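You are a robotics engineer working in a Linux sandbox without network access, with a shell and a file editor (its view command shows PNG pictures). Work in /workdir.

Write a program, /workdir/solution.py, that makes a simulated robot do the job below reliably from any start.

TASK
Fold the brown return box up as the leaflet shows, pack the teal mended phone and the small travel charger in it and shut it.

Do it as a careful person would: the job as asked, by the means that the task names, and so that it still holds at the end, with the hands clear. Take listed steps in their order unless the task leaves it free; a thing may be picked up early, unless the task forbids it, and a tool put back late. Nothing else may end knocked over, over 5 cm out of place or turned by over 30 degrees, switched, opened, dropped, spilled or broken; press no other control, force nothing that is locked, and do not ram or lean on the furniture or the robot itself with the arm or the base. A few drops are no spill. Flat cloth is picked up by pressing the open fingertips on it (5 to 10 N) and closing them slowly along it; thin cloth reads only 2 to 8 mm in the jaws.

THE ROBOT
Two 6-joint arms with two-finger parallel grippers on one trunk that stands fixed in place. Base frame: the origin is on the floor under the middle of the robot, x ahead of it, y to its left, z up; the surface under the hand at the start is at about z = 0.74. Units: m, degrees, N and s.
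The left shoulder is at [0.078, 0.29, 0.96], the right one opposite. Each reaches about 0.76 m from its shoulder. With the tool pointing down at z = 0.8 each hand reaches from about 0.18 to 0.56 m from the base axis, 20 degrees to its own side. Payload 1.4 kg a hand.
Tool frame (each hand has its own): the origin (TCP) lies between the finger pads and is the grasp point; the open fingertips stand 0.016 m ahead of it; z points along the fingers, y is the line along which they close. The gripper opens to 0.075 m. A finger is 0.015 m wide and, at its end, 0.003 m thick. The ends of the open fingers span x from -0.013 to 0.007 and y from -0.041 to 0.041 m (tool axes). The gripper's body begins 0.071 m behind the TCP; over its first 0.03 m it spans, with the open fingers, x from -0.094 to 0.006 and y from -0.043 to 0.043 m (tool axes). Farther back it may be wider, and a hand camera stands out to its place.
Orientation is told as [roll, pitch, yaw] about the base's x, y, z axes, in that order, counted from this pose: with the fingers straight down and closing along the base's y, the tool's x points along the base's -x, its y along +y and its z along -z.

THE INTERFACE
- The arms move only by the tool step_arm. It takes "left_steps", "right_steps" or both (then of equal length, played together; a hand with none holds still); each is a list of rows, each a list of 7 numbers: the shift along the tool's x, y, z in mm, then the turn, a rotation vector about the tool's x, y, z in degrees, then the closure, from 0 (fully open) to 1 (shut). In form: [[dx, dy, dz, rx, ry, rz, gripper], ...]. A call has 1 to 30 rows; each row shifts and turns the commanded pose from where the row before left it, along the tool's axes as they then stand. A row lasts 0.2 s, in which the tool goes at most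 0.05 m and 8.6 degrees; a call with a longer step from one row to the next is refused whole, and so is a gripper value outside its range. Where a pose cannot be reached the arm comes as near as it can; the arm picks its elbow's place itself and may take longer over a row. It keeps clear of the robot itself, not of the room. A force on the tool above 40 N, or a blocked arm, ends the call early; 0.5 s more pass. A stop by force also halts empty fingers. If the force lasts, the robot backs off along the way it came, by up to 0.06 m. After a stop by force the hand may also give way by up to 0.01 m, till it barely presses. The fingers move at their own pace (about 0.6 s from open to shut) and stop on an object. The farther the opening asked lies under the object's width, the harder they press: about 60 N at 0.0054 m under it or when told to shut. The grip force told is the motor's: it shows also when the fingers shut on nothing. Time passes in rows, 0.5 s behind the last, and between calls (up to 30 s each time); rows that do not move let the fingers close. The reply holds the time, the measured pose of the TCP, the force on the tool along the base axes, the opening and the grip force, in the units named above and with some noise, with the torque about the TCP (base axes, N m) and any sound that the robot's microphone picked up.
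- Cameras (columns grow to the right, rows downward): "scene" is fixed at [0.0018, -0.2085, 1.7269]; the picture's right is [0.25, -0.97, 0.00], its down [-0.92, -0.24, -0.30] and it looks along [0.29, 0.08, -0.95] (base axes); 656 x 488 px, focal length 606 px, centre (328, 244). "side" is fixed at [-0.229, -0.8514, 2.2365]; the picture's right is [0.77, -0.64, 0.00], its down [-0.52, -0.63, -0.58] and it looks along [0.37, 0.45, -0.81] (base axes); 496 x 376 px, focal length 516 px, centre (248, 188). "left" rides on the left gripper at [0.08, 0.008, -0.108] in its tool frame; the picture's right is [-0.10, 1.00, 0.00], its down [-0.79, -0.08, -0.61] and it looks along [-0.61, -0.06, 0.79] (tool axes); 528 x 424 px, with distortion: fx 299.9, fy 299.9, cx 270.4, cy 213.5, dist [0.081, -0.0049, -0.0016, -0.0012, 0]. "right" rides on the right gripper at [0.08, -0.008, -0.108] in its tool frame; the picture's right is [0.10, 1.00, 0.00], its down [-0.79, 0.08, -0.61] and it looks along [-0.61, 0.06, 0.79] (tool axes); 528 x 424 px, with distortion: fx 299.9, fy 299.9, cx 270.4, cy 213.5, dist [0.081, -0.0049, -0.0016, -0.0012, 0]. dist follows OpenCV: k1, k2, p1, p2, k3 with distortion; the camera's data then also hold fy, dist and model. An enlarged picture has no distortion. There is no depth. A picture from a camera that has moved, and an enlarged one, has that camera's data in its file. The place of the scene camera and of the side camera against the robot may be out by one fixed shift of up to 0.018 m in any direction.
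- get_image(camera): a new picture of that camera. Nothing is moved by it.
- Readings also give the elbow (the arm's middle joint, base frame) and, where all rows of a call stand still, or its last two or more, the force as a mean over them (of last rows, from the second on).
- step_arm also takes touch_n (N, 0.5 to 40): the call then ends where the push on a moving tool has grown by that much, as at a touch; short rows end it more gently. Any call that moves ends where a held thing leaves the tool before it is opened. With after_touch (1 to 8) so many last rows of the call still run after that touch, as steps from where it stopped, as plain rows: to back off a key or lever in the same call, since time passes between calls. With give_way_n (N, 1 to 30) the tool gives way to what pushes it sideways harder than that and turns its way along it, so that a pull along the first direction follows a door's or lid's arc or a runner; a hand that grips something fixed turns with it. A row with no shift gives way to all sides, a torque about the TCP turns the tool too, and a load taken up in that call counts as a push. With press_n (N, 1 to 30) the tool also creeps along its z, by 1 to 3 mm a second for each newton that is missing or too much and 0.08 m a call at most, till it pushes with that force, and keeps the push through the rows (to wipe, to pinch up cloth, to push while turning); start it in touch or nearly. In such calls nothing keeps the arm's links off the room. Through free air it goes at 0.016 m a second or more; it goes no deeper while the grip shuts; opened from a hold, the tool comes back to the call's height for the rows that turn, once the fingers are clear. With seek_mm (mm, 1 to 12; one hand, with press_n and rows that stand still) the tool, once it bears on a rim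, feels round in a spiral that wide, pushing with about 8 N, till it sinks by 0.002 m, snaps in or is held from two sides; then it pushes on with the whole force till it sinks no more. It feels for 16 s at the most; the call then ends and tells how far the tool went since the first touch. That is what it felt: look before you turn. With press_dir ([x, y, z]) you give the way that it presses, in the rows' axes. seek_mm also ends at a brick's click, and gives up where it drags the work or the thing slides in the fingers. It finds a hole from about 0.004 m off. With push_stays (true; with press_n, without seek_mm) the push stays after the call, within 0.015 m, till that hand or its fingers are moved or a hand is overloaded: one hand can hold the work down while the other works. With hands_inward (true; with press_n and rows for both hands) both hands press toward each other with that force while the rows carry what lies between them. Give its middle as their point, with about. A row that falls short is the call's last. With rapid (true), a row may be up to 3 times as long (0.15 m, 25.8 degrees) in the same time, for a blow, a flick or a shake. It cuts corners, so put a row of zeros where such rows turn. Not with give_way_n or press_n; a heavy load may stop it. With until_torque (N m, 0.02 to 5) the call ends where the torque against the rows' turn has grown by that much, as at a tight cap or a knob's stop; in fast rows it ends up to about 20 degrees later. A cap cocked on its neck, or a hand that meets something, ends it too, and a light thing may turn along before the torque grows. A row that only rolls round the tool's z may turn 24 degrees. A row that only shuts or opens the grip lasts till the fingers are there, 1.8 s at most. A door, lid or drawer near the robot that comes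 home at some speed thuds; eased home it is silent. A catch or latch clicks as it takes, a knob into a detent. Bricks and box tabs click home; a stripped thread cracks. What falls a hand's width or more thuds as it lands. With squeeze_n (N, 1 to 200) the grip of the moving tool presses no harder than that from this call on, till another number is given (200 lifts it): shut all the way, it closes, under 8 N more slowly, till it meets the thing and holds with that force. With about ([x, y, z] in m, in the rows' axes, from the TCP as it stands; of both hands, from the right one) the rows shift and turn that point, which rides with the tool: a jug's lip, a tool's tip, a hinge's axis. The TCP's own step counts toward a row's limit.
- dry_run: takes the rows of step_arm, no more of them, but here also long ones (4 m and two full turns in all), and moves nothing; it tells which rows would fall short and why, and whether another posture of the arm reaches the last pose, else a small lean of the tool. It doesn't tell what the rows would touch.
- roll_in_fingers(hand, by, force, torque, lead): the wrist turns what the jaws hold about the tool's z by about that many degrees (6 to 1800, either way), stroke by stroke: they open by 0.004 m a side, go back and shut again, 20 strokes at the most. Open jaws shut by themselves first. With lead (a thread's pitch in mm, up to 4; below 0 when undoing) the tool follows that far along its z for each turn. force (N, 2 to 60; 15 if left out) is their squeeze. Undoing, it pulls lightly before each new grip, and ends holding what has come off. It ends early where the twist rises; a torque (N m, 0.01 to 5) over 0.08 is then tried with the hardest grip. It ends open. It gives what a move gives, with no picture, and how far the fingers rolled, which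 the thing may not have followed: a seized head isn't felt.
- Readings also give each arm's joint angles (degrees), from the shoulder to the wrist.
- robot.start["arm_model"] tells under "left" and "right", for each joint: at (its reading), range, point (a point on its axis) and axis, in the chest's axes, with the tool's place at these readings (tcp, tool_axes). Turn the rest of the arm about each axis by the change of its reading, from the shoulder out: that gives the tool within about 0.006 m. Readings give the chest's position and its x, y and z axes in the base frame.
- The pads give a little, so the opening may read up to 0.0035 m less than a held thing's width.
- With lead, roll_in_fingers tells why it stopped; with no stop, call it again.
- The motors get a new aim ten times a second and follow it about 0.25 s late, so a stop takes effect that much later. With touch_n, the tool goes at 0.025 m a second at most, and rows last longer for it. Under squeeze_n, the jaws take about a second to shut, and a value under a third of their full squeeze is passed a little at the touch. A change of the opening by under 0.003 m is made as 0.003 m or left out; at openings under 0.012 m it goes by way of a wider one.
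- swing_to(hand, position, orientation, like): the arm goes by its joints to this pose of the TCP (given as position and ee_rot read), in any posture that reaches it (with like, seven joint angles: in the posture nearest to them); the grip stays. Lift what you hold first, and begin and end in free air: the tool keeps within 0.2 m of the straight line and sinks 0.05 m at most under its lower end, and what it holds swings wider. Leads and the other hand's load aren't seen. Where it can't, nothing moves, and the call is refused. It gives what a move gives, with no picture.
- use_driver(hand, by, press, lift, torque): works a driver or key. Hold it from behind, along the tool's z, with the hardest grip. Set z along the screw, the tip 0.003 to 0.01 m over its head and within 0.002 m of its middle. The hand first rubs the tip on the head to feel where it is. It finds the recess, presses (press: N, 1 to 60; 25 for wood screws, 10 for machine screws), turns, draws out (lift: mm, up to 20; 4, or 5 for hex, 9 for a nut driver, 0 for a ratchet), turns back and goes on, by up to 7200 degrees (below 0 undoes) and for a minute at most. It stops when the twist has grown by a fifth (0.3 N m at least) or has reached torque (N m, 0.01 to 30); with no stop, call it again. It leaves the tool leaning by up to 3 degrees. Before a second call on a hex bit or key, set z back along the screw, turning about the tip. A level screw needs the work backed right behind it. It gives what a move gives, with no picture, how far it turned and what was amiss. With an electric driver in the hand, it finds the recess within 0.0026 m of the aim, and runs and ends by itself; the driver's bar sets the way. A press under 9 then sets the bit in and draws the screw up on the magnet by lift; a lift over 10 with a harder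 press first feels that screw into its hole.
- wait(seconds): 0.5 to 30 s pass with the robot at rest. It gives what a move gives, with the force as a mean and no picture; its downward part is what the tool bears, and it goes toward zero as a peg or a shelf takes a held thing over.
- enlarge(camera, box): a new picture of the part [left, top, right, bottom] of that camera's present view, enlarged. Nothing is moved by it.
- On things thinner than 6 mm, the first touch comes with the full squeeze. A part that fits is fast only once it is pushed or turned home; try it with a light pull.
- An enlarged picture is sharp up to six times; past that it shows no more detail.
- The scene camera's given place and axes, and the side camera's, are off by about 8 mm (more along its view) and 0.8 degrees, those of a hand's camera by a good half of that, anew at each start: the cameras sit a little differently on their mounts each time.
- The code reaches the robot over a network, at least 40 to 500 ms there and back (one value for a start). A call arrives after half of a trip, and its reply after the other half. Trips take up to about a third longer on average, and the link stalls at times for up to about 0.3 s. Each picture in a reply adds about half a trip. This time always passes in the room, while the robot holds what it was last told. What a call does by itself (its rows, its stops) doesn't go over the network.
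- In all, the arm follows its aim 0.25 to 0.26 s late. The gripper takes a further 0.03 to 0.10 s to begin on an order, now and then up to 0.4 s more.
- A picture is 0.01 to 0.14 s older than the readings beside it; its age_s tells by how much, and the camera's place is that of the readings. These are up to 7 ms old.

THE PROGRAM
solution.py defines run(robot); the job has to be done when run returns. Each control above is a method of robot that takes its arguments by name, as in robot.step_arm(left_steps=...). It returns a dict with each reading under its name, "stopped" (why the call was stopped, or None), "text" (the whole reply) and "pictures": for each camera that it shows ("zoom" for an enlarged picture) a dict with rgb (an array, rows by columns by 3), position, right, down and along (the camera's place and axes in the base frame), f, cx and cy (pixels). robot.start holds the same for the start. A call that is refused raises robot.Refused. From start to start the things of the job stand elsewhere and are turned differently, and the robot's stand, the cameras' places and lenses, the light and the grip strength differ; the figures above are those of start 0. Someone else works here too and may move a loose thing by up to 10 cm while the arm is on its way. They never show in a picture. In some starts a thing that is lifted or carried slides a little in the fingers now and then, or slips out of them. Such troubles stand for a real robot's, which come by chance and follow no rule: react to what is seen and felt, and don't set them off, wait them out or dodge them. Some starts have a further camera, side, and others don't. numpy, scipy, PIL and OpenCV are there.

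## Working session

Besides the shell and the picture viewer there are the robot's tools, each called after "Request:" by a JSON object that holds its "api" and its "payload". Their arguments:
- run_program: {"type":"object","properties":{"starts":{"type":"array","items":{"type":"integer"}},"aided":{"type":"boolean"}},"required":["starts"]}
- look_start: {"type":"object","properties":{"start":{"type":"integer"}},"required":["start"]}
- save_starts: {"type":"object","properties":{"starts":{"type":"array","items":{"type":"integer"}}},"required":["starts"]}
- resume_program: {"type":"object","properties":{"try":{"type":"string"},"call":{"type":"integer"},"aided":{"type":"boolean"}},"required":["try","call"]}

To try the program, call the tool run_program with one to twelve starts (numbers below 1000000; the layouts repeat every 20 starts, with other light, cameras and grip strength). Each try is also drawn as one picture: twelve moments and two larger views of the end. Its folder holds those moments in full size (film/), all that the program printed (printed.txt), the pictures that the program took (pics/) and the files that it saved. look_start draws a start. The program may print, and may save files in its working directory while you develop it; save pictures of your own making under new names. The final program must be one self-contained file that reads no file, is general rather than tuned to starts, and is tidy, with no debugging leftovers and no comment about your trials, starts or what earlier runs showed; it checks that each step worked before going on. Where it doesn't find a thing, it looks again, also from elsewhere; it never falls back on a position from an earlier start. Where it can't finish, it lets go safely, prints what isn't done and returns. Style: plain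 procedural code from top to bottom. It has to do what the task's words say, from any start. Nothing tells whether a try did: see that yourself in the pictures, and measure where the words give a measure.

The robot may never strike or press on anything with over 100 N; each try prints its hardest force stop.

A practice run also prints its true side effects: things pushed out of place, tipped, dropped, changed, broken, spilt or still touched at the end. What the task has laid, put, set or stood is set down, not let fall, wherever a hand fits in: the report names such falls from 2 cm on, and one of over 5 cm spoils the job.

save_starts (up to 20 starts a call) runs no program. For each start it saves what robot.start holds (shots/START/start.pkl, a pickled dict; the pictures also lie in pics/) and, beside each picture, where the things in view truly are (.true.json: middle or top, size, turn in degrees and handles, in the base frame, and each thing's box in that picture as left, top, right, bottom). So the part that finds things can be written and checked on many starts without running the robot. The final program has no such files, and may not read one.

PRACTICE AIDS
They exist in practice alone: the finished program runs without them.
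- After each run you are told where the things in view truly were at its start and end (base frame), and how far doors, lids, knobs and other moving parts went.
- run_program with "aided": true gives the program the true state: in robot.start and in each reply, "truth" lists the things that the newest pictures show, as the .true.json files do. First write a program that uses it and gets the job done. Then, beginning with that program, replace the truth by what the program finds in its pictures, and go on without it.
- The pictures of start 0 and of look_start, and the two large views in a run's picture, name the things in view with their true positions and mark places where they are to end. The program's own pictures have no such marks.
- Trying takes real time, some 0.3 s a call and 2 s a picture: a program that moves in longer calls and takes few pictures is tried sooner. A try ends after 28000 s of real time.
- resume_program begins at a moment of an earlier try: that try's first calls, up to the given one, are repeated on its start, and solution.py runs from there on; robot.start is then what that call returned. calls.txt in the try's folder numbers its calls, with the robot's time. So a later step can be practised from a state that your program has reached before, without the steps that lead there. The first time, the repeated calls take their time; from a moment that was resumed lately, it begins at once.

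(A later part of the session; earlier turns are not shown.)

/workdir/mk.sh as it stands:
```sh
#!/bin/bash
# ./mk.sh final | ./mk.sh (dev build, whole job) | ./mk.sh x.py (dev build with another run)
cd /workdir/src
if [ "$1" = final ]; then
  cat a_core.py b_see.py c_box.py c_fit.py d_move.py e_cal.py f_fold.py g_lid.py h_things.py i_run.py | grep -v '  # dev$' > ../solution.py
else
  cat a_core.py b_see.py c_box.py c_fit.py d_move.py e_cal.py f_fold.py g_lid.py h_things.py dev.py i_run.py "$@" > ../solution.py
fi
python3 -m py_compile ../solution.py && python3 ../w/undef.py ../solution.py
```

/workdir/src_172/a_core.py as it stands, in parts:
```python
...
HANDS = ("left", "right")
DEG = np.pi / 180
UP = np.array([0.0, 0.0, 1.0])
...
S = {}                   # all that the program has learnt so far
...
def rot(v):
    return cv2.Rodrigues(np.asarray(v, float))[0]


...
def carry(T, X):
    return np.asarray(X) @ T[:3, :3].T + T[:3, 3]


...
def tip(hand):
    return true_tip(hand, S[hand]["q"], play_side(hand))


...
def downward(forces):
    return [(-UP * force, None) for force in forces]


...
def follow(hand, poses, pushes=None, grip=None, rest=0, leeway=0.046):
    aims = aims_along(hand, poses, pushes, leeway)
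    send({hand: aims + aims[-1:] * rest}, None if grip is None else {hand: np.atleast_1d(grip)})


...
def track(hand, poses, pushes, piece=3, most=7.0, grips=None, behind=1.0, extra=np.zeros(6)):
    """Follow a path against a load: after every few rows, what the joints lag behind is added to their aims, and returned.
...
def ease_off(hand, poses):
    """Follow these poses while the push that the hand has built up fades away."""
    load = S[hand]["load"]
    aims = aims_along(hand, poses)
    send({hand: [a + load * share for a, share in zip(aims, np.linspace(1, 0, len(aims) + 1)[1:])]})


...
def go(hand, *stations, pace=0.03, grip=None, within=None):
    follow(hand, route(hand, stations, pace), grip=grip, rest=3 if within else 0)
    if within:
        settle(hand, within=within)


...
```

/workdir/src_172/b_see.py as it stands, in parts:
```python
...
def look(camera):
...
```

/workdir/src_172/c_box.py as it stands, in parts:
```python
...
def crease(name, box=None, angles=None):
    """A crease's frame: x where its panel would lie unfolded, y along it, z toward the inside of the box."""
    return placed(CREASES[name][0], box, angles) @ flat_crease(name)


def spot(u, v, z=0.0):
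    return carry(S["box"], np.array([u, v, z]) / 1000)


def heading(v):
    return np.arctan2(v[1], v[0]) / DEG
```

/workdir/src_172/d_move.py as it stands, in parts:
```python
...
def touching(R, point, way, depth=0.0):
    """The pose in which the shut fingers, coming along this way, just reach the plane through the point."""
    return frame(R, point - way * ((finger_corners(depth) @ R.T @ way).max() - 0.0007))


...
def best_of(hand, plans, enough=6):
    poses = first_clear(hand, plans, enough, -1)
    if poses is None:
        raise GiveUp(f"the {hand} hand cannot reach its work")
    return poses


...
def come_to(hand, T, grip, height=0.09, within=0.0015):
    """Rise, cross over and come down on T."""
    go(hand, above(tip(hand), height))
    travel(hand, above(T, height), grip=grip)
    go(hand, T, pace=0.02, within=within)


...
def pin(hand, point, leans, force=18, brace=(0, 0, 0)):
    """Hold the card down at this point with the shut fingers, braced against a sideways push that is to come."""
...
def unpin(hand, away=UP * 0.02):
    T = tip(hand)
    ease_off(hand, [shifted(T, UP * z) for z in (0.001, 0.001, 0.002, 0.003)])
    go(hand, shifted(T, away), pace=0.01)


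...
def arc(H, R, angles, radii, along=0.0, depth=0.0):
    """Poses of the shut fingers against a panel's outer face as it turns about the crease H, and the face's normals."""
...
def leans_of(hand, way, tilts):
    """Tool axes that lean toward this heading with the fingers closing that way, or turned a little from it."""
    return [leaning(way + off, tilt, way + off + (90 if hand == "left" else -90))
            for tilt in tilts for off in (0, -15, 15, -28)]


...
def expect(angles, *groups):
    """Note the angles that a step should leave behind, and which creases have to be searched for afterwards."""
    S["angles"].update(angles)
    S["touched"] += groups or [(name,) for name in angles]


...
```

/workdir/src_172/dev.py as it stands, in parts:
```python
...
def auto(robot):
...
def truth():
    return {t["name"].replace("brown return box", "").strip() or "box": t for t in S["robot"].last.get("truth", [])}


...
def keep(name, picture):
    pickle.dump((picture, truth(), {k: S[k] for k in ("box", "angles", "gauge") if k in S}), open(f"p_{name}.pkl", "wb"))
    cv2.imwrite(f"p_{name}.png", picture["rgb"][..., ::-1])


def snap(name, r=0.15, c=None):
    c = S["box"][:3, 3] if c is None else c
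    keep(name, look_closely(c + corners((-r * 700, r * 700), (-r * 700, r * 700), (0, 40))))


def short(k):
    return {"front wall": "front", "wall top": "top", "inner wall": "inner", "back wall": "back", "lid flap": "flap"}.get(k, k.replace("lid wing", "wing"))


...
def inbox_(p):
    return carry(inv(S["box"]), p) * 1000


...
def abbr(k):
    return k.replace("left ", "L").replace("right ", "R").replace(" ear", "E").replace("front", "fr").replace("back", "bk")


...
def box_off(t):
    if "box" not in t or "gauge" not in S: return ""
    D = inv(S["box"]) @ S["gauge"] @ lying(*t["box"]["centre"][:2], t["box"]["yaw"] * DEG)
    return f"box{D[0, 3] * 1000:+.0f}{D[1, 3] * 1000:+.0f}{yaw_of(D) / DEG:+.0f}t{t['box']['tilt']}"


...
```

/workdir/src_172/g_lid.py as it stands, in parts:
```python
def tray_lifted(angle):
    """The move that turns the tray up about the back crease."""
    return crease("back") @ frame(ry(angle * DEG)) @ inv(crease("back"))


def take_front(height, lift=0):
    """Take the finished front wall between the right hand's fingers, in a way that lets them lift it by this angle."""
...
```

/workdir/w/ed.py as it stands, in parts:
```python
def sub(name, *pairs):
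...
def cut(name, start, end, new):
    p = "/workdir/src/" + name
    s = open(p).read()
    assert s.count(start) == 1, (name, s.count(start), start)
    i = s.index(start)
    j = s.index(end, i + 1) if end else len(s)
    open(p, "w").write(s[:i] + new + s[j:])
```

```bash
cd /workdir && cat > src/x.py <<'E'


def angles_now(label):
    look("scene")
    t = {short(k): v for k, v in truth().items()}
    print(label, {abbr(k): round(t[k]["now"]) for k in ("back", "lid", "left back ear", "right back ear") if k in t}, box_off(truth()),
          *[f"{h[0]}{np.int32(np.round(inbox_(tip(h)[:3, 3])))} F{np.int32(np.round(S['reply'][h + '_wrist_force']))}" for h in HANDS])


def raise_back():
    hold = take_front(0.02, 12)
    H = crease("back")
    out = heading(H[:3, 0])
    expect({"back": 38}, ("back", "lid"))
    pin("left", spot(22, 75, 1.4), leans_of("left", out, (50, 45)), 22)
    angles_now("pinned")
    lifts = [tray_lifted(angle) @ hold for angle in np.linspace(0, 25, 12)]
    track("right", lifts, [(UP * min(i, 2), None) for i in range(len(lifts))], most=4)
    angles_now("lifted")
    keep("lift_l", look("left")); keep("lift_r", look("right")); snap("lift_s")
    ease_off("right", lifts[::-1])
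    angles_now("lowered")
    unpin("left")
    follow("right", lifts[:1] * 3, downward([4] * 3))
    angles_now("unpinned")
    angles, radii = np.r_[np.arange(2, 105, 3), 104], np.r_[np.linspace(0.172, 0.14, 20), [0.14] * 16]
    start, *poses = best_of("left", ([touching(R, carry(H, (0.205, 0, 0.001)), -UP)] + arc(H, R, angles, radii)[0]
                                     for R in leans_of("left", out, (52, 45))))
    come_to("left", start, 1.0)
    go("left", poses[0], pace=0.008)
    for i in range(1, len(poses), 4):
        follow("left", poses[i:i + 4])
        angles_now(str(angles[min(i + 3, len(angles) - 1)]))


def run(robot):
    if robot.start["time_s"] < 790 and abs(robot.start["time_s"] - 778.5) < 0.3:
        for _ in range(3):
            r = robot.wait(seconds=1.0)
            print([l for l in r["text"].splitlines() if "heard" in l], r.get("heard"))
        r = robot.get_image(camera="left")
        print({t["name"]: t.get("now") for t in r["truth"] if "wall" in t["name"]})
        return
    auto(robot)
    S["tofile"] = False
    S["peeks"] = []
    raise_back()
E
./mk.sh x.py; grep -n "^415 \|^406 " runs/172_start63/calls.txt runs/172_start73/calls.txt
```

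```text
twice: {'run', 'raise_back'} lines 2585 longest 239
runs/172_start63/calls.txt:406:406 647.0 s step_arm
runs/172_start63/calls.txt:415:415 661.7 s enlarge
runs/172_start73/calls.txt:406:406 778.5 s step_arm
runs/172_start73/calls.txt:415:415 794.0 s step_arm
```

Request:
{"api": "resume_program", "payload": {"try": "172_start73", "call": 406, "aided": true}}

```text
start 73: the program ran to its end; ended at 786 s after 4 calls; force stops 0; side effects: return box is still touched; return box front is still touched; return box roll is still touched; return box inner is still touched; picture: runs/173_start73/film.png
truly, at the start (base frame, m): brown return box middle [0.463, 0.085, 0.747], turned 119.0 degrees; teal mended phone middle [0.235, -0.242, 0.754], turned -90.0 degrees; brown return box inside top [0.462, 0.084, 0.749], turned 119.0 degrees; small travel charger middle [0.317, -0.254, 0.757], turned -95.0 degrees; brown return box left lid wing middle [0.369, -0.073, 0.747], turned to 0.0 degrees (shut 90.0, open 0.0); black work board middle [0.457, -0.154, 0.743], turned -89.0 degrees; brown return box lid flap middle [0.264, -0.027, 0.747], turned to 0.0 degrees (shut 90.0, open 0.0); brown return box left back ear middle [0.443, -0.042, 0.747], turned to 0.0 degrees (shut 90.0, open 0.0); brown return box lid middle [0.326, 0.008, 0.747], turned to 0.0 degrees (shut 90.0, open 0.0); leaflet middle [0.619, -0.296, 0.879], turned -89.0 degrees; brown return box back wall middle [0.392, 0.045, 0.747], turned to -0.0 degrees (shut 90.0, open 0.0); brown return box right side middle [0.413, 0.173, 0.747], turned to 0.0 degrees (shut 90.0, open 0.0); brown return box right front ear middle [0.485, 0.214, 0.747], turned to -0.0 degrees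 (shut 90.0, open 0.0); brown return box left side middle [0.513, -0.003, 0.747], turned to 0.0 degrees (shut 90.0, open 0.0); brown return box right back ear middle [0.343, 0.133, 0.747], turned to 0.0 degrees (shut 90.0, open 0.0); brown return box right lid wing middle [0.279, 0.086, 0.747], turned to 0.0 degrees (shut 90.0, open 0.0)
truly, at the end (base frame, m): brown return box middle [0.371, 0.129, 0.747], turned 4.0 degrees; teal mended phone middle [0.235, -0.241, 0.754], turned -90.0 degrees; brown return box inside top [0.371, 0.13, 0.749], turned 4.0 degrees; small travel charger middle [0.318, -0.254, 0.757], turned -95.0 degrees; brown return box left front ear middle [0.318, 0.067, 0.767], turned to 89.8 degrees (shut 90.0, open 0.0); brown return box front wall middle [0.375, 0.067, 0.767], turned to 90.4 degrees (shut 90.0, open 0.0); brown return box inner wall middle [0.375, 0.074, 0.768], turned to 101.1 degrees (shut 90.0, open 0.0); brown return box right front ear middle [0.433, 0.074, 0.767], turned to 89.8 degrees (shut 90.0, open 0.0); brown return box wall top middle [0.375, 0.071, 0.787], turned to 79.5 degrees (shut 90.0, open 0.0); brown return box right side middle [0.453, 0.134, 0.767], turned to 88.4 degrees (shut 90.0, open 0.0); brown return box left side middle [0.29, 0.123, 0.767], turned to 88.4 degrees (shut 90.0, open 0.0); brown return box right back ear middle [0.427, 0.189, 0.767], turned to 93.4 degrees (shut 90.0, open 0.0); brown return box left back ear middle [0.308, 0.182, 0.767], turned to 93.3 degrees (shut 90.0, open 0.0); brown return box back wall middle [0.366, 0.21, 0.747], turned to -0.9 degrees (shut 90.0, open 0.0); brown return box lid middle [0.361, 0.286, 0.745], turned to -0.5 degrees (shut 90.0, open 0.0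); brown return box right lid wing middle [0.452, 0.294, 0.745], turned to 0.0 degrees (shut 90.0, open 0.0)
truly, parts that move: brown return box left lid wing turns from 90 (shut) to 0 (open) degrees: 0 at the start, 0 to 0 on the way, 0 at the end; brown return box lid flap turns from 90 (shut) to 0 (open) degrees: 0 at the start, 0 to 0 on the way, 0 at the end; brown return box left back ear turns from 90 (shut) to 0 (open) degrees: 0 at the start, -7.9 to 169 on the way, 93.3 at the end; brown return box lid turns from 90 (shut) to 0 (open) degrees: 0 at the start, -0.6 to 1.2 on the way, -0.5 at the end; brown return box back wall turns from 90 (shut) to 0 (open) degrees: -0 at the start, -1 to 1.4 on the way, -0.9 at the end; brown return box right side turns from 90 (shut) to 0 (open) degrees: 0 at the start, -1.1 to 138.4 on the way, 88.4 at the end; brown return box right front ear turns from 90 (shut) to 0 (open) degrees: -0 at the start, -8.4 to 151.5 on the way, 89.8 at the end; brown return box left side turns from 90 (shut) to 0 (open) degrees: 0 at the start, 0 to 138.6 on the way, 88.4 at the end
[] None
['heard: click, click'] click, click
[] None
{'brown return box front wall': 90.4, 'brown return box inner wall': 101.1, 'brown return box wall top': 79.5, 'brown return box back wall': -0.9}
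```

Request:
{"api": "resume_program", "payload": {"try": "172_start63", "call": 415, "aided": true}}

```text
start 63: the program ran to its end; ended at 726 s after 55 calls; force stops 0; side effects: return box front is still touched; return box inner is still touched; return box lid is still touched; picture: runs/174_start63/film.png
truly, at the start (base frame, m): brown return box middle [0.36, 0.168, 0.747], turned -36.0 degrees; teal mended phone middle [0.382, -0.218, 0.754], turned -21.0 degrees; brown return box inside top [0.361, 0.169, 0.749], turned -36.0 degrees; small travel charger middle [0.431, -0.121, 0.757], turned 101.0 degrees; brown return box front wall middle [0.313, 0.102, 0.747], turned to -0.0 degrees (shut 90.0, open 0.0); brown return box wall top middle [0.299, 0.083, 0.747], turned to 0.0 degrees (shut 90.0, open 0.0); brown return box inner wall middle [0.286, 0.065, 0.747], turned to 0.0 degrees (shut 90.0, open 0.0); brown return box left front ear middle [0.23, 0.16, 0.747], turned to 0.0 degrees (shut 90.0, open 0.0); brown return box right front ear middle [0.394, 0.042, 0.747], turned to -0.0 degrees (shut 90.0, open 0.0); brown return box left side middle [0.278, 0.227, 0.747], turned to 0.0 degrees (shut 90.0, open 0.0); brown return box right side middle [0.442, 0.109, 0.747], turned to -0.0 degrees (shut 90.0, open 0.0); brown return box back wall middle [0.407, 0.234, 0.747], turned to 0.0 degrees (shut 90.0, open 0.0); brown return box left back ear middle [0.325, 0.292, 0.747], turned to 0.0 degrees (shut 90.0, open 0.0); brown return box right back ear middle [0.489, 0.174, 0.747], turned to 0.0 degrees (shut 90.0, open 0.0); brown return box lid middle [0.452, 0.295, 0.747], turned to -0.0 degrees (shut 90.0, open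 0.0); brown return box left lid wing middle [0.379, 0.35, 0.747], turned to 0.0 degrees (shut 90.0, open 0.0)
truly, at the end (base frame, m): brown return box middle [0.343, 0.063, 0.747], turned 0.0 degrees; teal mended phone middle [0.382, -0.217, 0.754], turned -21.0 degrees; brown return box inside top [0.343, 0.065, 0.749], turned 0.0 degrees; small travel charger middle [0.432, -0.121, 0.757], turned 101.0 degrees; brown return box wall top middle [0.343, 0.006, 0.787], turned to 81.6 degrees (shut 90.0, open 0.0); brown return box inner wall middle [0.343, 0.008, 0.768], turned to 99.0 degrees (shut 90.0, open 0.0); brown return box front wall middle [0.343, 0.002, 0.767], turned to 90.5 degrees (shut 90.0, open 0.0); brown return box lid flap middle [0.343, 0.086, 0.909], turned to 1.4 degrees (shut 90.0, open 0.0); brown return box lid middle [0.343, 0.108, 0.841], turned to 16.7 degrees (shut 90.0, open 0.0); brown return box left front ear middle [0.285, 0.005, 0.767], turned to 89.8 degrees (shut 90.0, open 0.0); brown return box right front ear middle [0.4, 0.005, 0.767], turned to 89.8 degrees (shut 90.0, open 0.0); brown return box left side middle [0.261, 0.063, 0.767], turned to 88.7 degrees (shut 90.0, open 0.0); brown return box right lid wing middle [0.434, 0.107, 0.843], turned to 0.0 degrees (shut 90.0, open 0.0); brown return box left lid wing middle [0.252, 0.107, 0.843], turned to 0.0 degrees (shut 90.0, open 0.0); brown return box right side middle [0.425, 0.063, 0.767], turned to 88.5 degrees (shut 90.0, open 0.0); brown return box back wall middle [0.343, 0.125, 0.767], turned to 90.5 degrees (shut 90.0, open 0.0)
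truly, parts that move: brown return box front wall turns from 90 (shut) to 0 (open) degrees: -0 at the start, -1.5 to 91.7 on the way, 90.5 at the end; brown return box wall top turns from 90 (shut) to 0 (open) degrees: 0 at the start, -0.2 to 97.9 on the way, 81.6 at the end; brown return box inner wall turns from 90 (shut) to 0 (open) degrees: 0 at the start, 0 to 109.4 on the way, 99 at the end; brown return box left front ear turns from 90 (shut) to 0 (open) degrees: 0 at the start, -3.1 to 153 on the way, 89.8 at the end; brown return box right front ear turns from 90 (shut) to 0 (open) degrees: -0 at the start, -3.9 to 150 on the way, 89.8 at the end; brown return box left side turns from 90 (shut) to 0 (open) degrees: 0 at the start, -1.3 to 135.8 on the way, 88.7 at the end; brown return box right side turns from 90 (shut) to 0 (open) degrees: -0 at the start, -0 to 136.4 on the way, 88.5 at the end; brown return box back wall turns from 90 (shut) to 0 (open) degrees: 0 at the start, -1.1 to 90.5 on the way, 90.5 at the end
pinned {'bk': 0, 'lid': 0, 'LbkE': 94, 'RbkE': 92} box+1+2+0t0 l[19 77 -2] F[-1  1 24] r[  1 -56  20] F[1 0 0]
lifted {'bk': 24, 'lid': 0, 'LbkE': 94, 'RbkE': 92} box+1+7+0t24 l[19 77 -2] F[ 0  1 23] r[  1 -39  68] F[-1 -5 -1]
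lowered {'bk': 0, 'lid': 0, 'LbkE': 94, 'RbkE': 92} box+1+1+0t0 l[19 77 -2] F[ 0  2 25] r[  1 -57  20] F[ 2  3 -1]
unpinned {'bk': 4, 'lid': 0, 'LbkE': 94, 'RbkE': 92} box+1+1+0t0 l[17 76 16] F[ 2  1 -2] r[  0 -58  19] F[ 0 -1  3]
14 {'lid': 4, 'LbkE': 94} box+1+0+0t0 l[ -1 228  34] F[ 1  3 -1] r[  0 -58  19] F[ 0 -2  3]
26 {'lid': 9, 'LbkE': 94} box+1+0+0t0 l[ -1 212  63] F[ 2  3 -1] r[  0 -59  20] F[-1 -2  2]
38 {'lid': 14, 'LbkE': 94} box+0-1+0t0 l[ -1 190  88] F[1 3 0] r[  0 -59  20] F[ 0 -2  5]
50 {'lid': 19, 'LbkE': 94} box+0-3+0t0 l[ -2 162 104] F[ 1  2 -1] r[ -1 -60  20] F[ 0 -2  8]
62 {'lid': 19, 'LbkE': 94} box+0-3+0t0 l[ -2 134 118] F[ 2  3 -2] r[ -1 -60  20] F[ 0 -2  4]
74 {'lid': 19, 'LbkE': 94} box+0-3+0t0 l[ -1 106 131] F[ 2  3 -1] r[ -1 -60  20] F[ 1 -1  5]
86 {'bk': 70, 'lid': 18} box+0-3+0t0 l[ -2  78 135] F[3 1 0] r[ -1 -60  20] F[ 0 -1  7]
98 {'bk': 84, 'lid': 17} box+0-3+0t0 l[ -2  46 136] F[2 2 0] r[ -1 -60  20] F[ 0 -2  2]
104 {'bk': 90, 'lid': 17} box+0-3+0t0 l[ -1  31 136] F[1 1 0] r[ -1 -60  20] F[-1 -1  4]
```

```bash
cd /workdir && cat > w/e1.py <<'E'
from ed import *
cut("g_lid.py", "    angles, radii = np.r_[np.arange(2, 105, 3), 104]", "    come_to(\"left\", start, 1.0)\n", '''    angles = np.r_[np.arange(2, 20, 3), np.arange(20, 44, 2), np.arange(44, 105, 4), 104]
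    radii = np.interp(angles, (2, 20, 42, 60), (0.172, 0.16, 0.097, 0.082))

    def plan(R, flatter):
        turns = np.interp(angles, (8, 32, 60, 104), (0, flatter, flatter, 0))
        return [touching(R, carry(H, (0.205, 0, 0.001)), -UP)] + [
            arc(H, rot(H[:3, 1] * turn * DEG) @ R, [angle], radius)[0][0] for angle, radius, turn in zip(angles, radii, turns)]

    start, *poses = best_of("left", (plan(R, flatter) for flatter in (16, 8) for R in leans_of("left", out, (52, 45))))
''')
E
cat w/ed.py; PYTHONPATH=w python3 w/e1.py; sed -n 22,55p src/g_lid.py
```

```text
def sub(name, *pairs):
    p = "/workdir/src/" + name
    s = open(p).read()
    for old, new in pairs:
        assert s.count(old) == 1, (name, s.count(old), old)
        s = s.replace(old, new)
    open(p, "w").write(s)


def cut(name, start, end, new):
    p = "/workdir/src/" + name
    s = open(p).read()
    assert s.count(start) == 1, (name, s.count(start), start)
    i = s.index(start)
    j = s.index(end, i + 1) if end else len(s)
    open(p, "w").write(s[:i] + new + s[j:])

def raise_back():
    """Break the back crease by lifting the tray while the back wall is pinned, then swing that wall upright with the lid on it."""
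    hold = take_front(0.02, 12)
    H = crease("back")
    out = heading(H[:3, 0])
    expect({"back": 38}, ("back", "lid"))
    pin("left", spot(22, 75, 1.4), leans_of("left", out, (50, 45)), 22)
    lifts = [tray_lifted(angle) @ hold for angle in np.linspace(0, 25, 12)]
    track("right", lifts, [(UP * min(i, 2), None) for i in range(len(lifts))], most=4)
    peek("broken", "left", "right")  # dev
    ease_off("right", lifts[::-1])
    unpin("left")
    follow("right", lifts[:1] * 3, downward([4] * 3))
    peek("unpinned", "left", "right")  # dev
    angles = np.r_[np.arange(2, 20, 3), np.arange(20, 44, 2), np.arange(44, 105, 4), 104]
    radii = np.interp(angles, (2, 20, 42, 60), (0.172, 0.16, 0.097, 0.082))

    def plan(R, flatter):
        turns = np.interp(angles, (8, 32, 60, 104), (0, flatter, flatter, 0))
        return [touching(R, carry(H, (0.205, 0, 0.001)), -UP)] + [
            arc(H, rot(H[:3, 1] * turn * DEG) @ R, [angle], radius)[0][0] for angle, radius, turn in zip(angles, radii, turns)]

    start, *poses = best_of("left", (plan(R, flatter) for flatter in (16, 8) for R in leans_of("left", out, (52, 45))))
    come_to("left", start, 1.0)
    go("left", poses[0], pace=0.008)
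    follow("left", poses[1:], rest=2)
    peek("back up", "left", "right")  # dev
    follow("left", poses[:11:-1])
    go("left", drawn_back(tip("left"), 0.06))
    release_front()
    withdraw("left")
```

```bash
cd /workdir && cat > w/e1.py <<'E'
from ed import *
sub("g_lid.py", ("poses[:11:-1]", "poses[:9:-1]"))
E
PYTHONPATH=w python3 w/e1.py; cat > src/x.py <<'E'


def angles_now(label):
    look("scene")
    t = {short(k): v for k, v in truth().items()}
    print(label, {abbr(k): round(t[k]["now"]) for k in ("back", "lid", "flap") if k in t}, box_off(truth()),
          *[f"{h[0]}{np.int32(np.round(inbox_(tip(h)[:3, 3])))} F{np.int32(np.round(S['reply'][h + '_wrist_force']))}" for h in HANDS])


def run(robot):
    if abs(robot.start["time_s"] - 778.5) < 0.3:
        time.sleep(4)
        r = robot.get_image(camera="left")
        print("image", r.get("time_s"), r.get("heard"), {t["name"]: t.get("now") for t in r["truth"] if "wall" in t["name"]})
        for _ in range(4):
            r = robot.wait(seconds=1.0)
            print(r["time_s"], r.get("heard"))
        return
    auto(robot)
    S["tofile"] = False
    S["peeks"] = ["back up"]
    S["mute"] = ["ear", "inner", "side", "front", "top"]
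    raise_back()
    angles_now("end")
E
./mk.sh x.py
```

```text
twice: {'run'} lines 2568 longest 239
```

Request:
{"api": "resume_program", "payload": {"try": "172_start63", "call": 415, "aided": true}}

```text
start 63: the program ran to its end; ended at 738 s after 43 calls; force stops 0; side effects: none; picture: runs/175_start63/film.png
truly, at the start (base frame, m): brown return box middle [0.36, 0.168, 0.747], turned -36.0 degrees; teal mended phone middle [0.382, -0.218, 0.754], turned -21.0 degrees; brown return box inside top [0.361, 0.169, 0.749], turned -36.0 degrees; small travel charger middle [0.431, -0.121, 0.757], turned 101.0 degrees; brown return box front wall middle [0.313, 0.102, 0.747], turned to -0.0 degrees (shut 90.0, open 0.0); brown return box wall top middle [0.299, 0.083, 0.747], turned to 0.0 degrees (shut 90.0, open 0.0); brown return box inner wall middle [0.286, 0.065, 0.747], turned to 0.0 degrees (shut 90.0, open 0.0); brown return box left front ear middle [0.23, 0.16, 0.747], turned to 0.0 degrees (shut 90.0, open 0.0); brown return box right front ear middle [0.394, 0.042, 0.747], turned to -0.0 degrees (shut 90.0, open 0.0); brown return box left side middle [0.278, 0.227, 0.747], turned to 0.0 degrees (shut 90.0, open 0.0); brown return box right side middle [0.442, 0.109, 0.747], turned to -0.0 degrees (shut 90.0, open 0.0); brown return box back wall middle [0.407, 0.234, 0.747], turned to 0.0 degrees (shut 90.0, open 0.0); brown return box left back ear middle [0.325, 0.292, 0.747], turned to 0.0 degrees (shut 90.0, open 0.0); brown return box right back ear middle [0.489, 0.174, 0.747], turned to 0.0 degrees (shut 90.0, open 0.0); brown return box lid middle [0.452, 0.295, 0.747], turned to -0.0 degrees (shut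 90.0, open 0.0); brown return box left lid wing middle [0.379, 0.35, 0.747], turned to 0.0 degrees (shut 90.0, open 0.0)
truly, at the end (base frame, m): brown return box middle [0.344, 0.059, 0.747], turned 0.0 degrees; teal mended phone middle [0.382, -0.217, 0.754], turned -21.0 degrees; brown return box inside top [0.344, 0.061, 0.749], turned 0.0 degrees; small travel charger middle [0.432, -0.121, 0.757], turned 101.0 degrees; brown return box lid flap middle [0.344, 0.245, 0.859], turned to -1.4 degrees (shut 90.0, open 0.0); brown return box left lid wing middle [0.253, 0.194, 0.813], turned to 0.0 degrees (shut 90.0, open 0.0); brown return box lid middle [0.344, 0.192, 0.811], turned to 0.5 degrees (shut 90.0, open 0.0); brown return box right lid wing middle [0.435, 0.193, 0.813], turned to 0.0 degrees (shut 90.0, open 0.0); brown return box left back ear middle [0.284, 0.116, 0.767], turned to 93.6 degrees (shut 90.0, open 0.0); brown return box back wall middle [0.344, 0.135, 0.761], turned to 41.7 degrees (shut 90.0, open 0.0); brown return box right back ear middle [0.404, 0.116, 0.767], turned to 92.2 degrees (shut 90.0, open 0.0)
truly, parts that move: brown return box front wall turns from 90 (shut) to 0 (open) degrees: -0 at the start, -0 to 90.6 on the way, 89.3 at the end; brown return box wall top turns from 90 (shut) to 0 (open) degrees: 0 at the start, 0 to 82 on the way, 80.4 at the end; brown return box inner wall turns from 90 (shut) to 0 (open) degrees: 0 at the start, 0 to 99.8 on the way, 98.4 at the end; brown return box left front ear turns from 90 (shut) to 0 (open) degrees: 0 at the start, 0 to 0 on the way, 0 at the end; brown return box right front ear turns from 90 (shut) to 0 (open) degrees: -0 at the start, -0 to -0 on the way,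 -0 at the end; brown return box left side turns from 90 (shut) to 0 (open) degrees: 0 at the start, 0 to 88.7 on the way, 88.7 at the end; brown return box right side turns from 90 (shut) to 0 (open) degrees: -0 at the start, -0 to 88.5 on the way, 88.5 at the end; brown return box back wall turns from 90 (shut) to 0 (open) degrees: 0 at the start, 0 to 90.7 on the way, 41.7 at the end
back up l[-3 46 77] w0 F[1 3 0] r[ -2 -69  19] w9 F[ 0 -2  2] box+0-11+0t0 | bk 91, lid 8 
end {'bk': 42, 'lid': 0, 'flap': -1} box+1-7+0t0 l[-127  392  214] F[-1  0  1] r[-127 -527  214] F[0 0 1]
```

Request:
{"api": "resume_program", "payload": {"try": "172_start73", "call": 406, "aided": true}}

```text
start 73: the program ran to its end; ended at 792 s after 5 calls; force stops 0; side effects: return box is still touched; return box front is still touched; return box roll is still touched; return box inner is still touched; picture: runs/176_start73/film.png
truly, at the start (base frame, m): brown return box middle [0.463, 0.085, 0.747], turned 119.0 degrees; teal mended phone middle [0.235, -0.242, 0.754], turned -90.0 degrees; brown return box inside top [0.462, 0.084, 0.749], turned 119.0 degrees; small travel charger middle [0.317, -0.254, 0.757], turned -95.0 degrees; brown return box left lid wing middle [0.369, -0.073, 0.747], turned to 0.0 degrees (shut 90.0, open 0.0); black work board middle [0.457, -0.154, 0.743], turned -89.0 degrees; brown return box lid flap middle [0.264, -0.027, 0.747], turned to 0.0 degrees (shut 90.0, open 0.0); brown return box left back ear middle [0.443, -0.042, 0.747], turned to 0.0 degrees (shut 90.0, open 0.0); brown return box lid middle [0.326, 0.008, 0.747], turned to 0.0 degrees (shut 90.0, open 0.0); leaflet middle [0.619, -0.296,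 0.879], turned -89.0 degrees; brown return box back wall middle [0.392, 0.045, 0.747], turned to -0.0 degrees (shut 90.0, open 0.0); brown return box right side middle [0.413, 0.173, 0.747], turned to 0.0 degrees (shut 90.0, open 0.0); brown return box right front ear middle [0.485, 0.214, 0.747], turned to -0.0 degrees (shut 90.0, open 0.0); brown return box left side middle [0.513, -0.003, 0.747], turned to 0.0 degrees (shut 90.0, open 0.0); brown return box right back ear middle [0.343, 0.133, 0.747], turned to 0.0 degrees (shut 90.0, open 0.0); brown return box right lid wing middle [0.279, 0.086, 0.747], turned to 0.0 degrees (shut 90.0, open 0.0)
truly, at the end (base frame, m): brown return box middle [0.371, 0.129, 0.747], turned 4.0 degrees; teal mended phone middle [0.235, -0.241, 0.754], turned -90.0 degrees; brown return box inside top [0.371, 0.131, 0.749], turned 4.0 degrees; small travel charger middle [0.318, -0.254, 0.757], turned -95.0 degrees; brown return box left front ear middle [0.317, 0.067, 0.767], turned to 89.7 degrees (shut 90.0, open 0.0); brown return box front wall middle [0.375, 0.068, 0.767], turned to 90.3 degrees (shut 90.0, open 0.0); brown return box inner wall middle [0.375, 0.074, 0.768], turned to 101.0 degrees (shut 90.0, open 0.0); brown return box wall top middle [0.375, 0.071, 0.787], turned to 79.6 degrees (shut 90.0, open 0.0); brown return box right side middle [0.453, 0.135, 0.767], turned to 88.4 degrees (shut 90.0, open 0.0); brown return box left side middle [0.289, 0.123, 0.767], turned to 88.4 degrees (shut 90.0, open 0.0); brown return box right back ear middle [0.426, 0.19, 0.767], turned to 93.4 degrees (shut 90.0, open 0.0); brown return box left back ear middle [0.307, 0.182, 0.767], turned to 93.3 degrees (shut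 90.0, open 0.0); brown return box back wall middle [0.365, 0.21, 0.747], turned to -1.1 degrees (shut 90.0, open 0.0); brown return box lid middle [0.36, 0.286, 0.745], turned to -0.6 degrees (shut 90.0, open 0.0); brown return box right lid wing middle [0.451, 0.295, 0.745], turned to 0.0 degrees (shut 90.0, open 0.0); brown return box left lid wing middle [0.269, 0.282, 0.745], turned to 0.0 degrees (shut 90.0, open 0.0)
truly, parts that move: brown return box left lid wing turns from 90 (shut) to 0 (open) degrees: 0 at the start, 0 to 0 on the way, 0 at the end; brown return box lid flap turns from 90 (shut) to 0 (open) degrees: 0 at the start, 0 to 0 on the way, 0 at the end; brown return box left back ear turns from 90 (shut) to 0 (open) degrees: 0 at the start, 0 to 93.3 on the way, 93.3 at the end; brown return box lid turns from 90 (shut) to 0 (open) degrees: 0 at the start, -0.6 to 0 on the way, -0.6 at the end; brown return box back wall turns from 90 (shut) to 0 (open) degrees: -0 at the start, -1.1 to -0 on the way, -1.1 at the end; brown return box right side turns from 90 (shut) to 0 (open) degrees: 0 at the start, 0 to 88.4 on the way, 88.4 at the end; brown return box right front ear turns from 90 (shut) to 0 (open) degrees: -0 at the start, -0 to 89.7 on the way, 89.7 at the end; brown return box left side turns from 90 (shut) to 0 (open) degrees: 0 at the start, 0 to 88.4 on the way, 88.4 at the end
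image None None {'brown return box front wall': 90.4, 'brown return box inner wall': 101.1, 'brown return box wall top': 79.5, 'brown return box back wall': -0.9}
785.3 None
787.3 None
789.3 None
791.3 None
```

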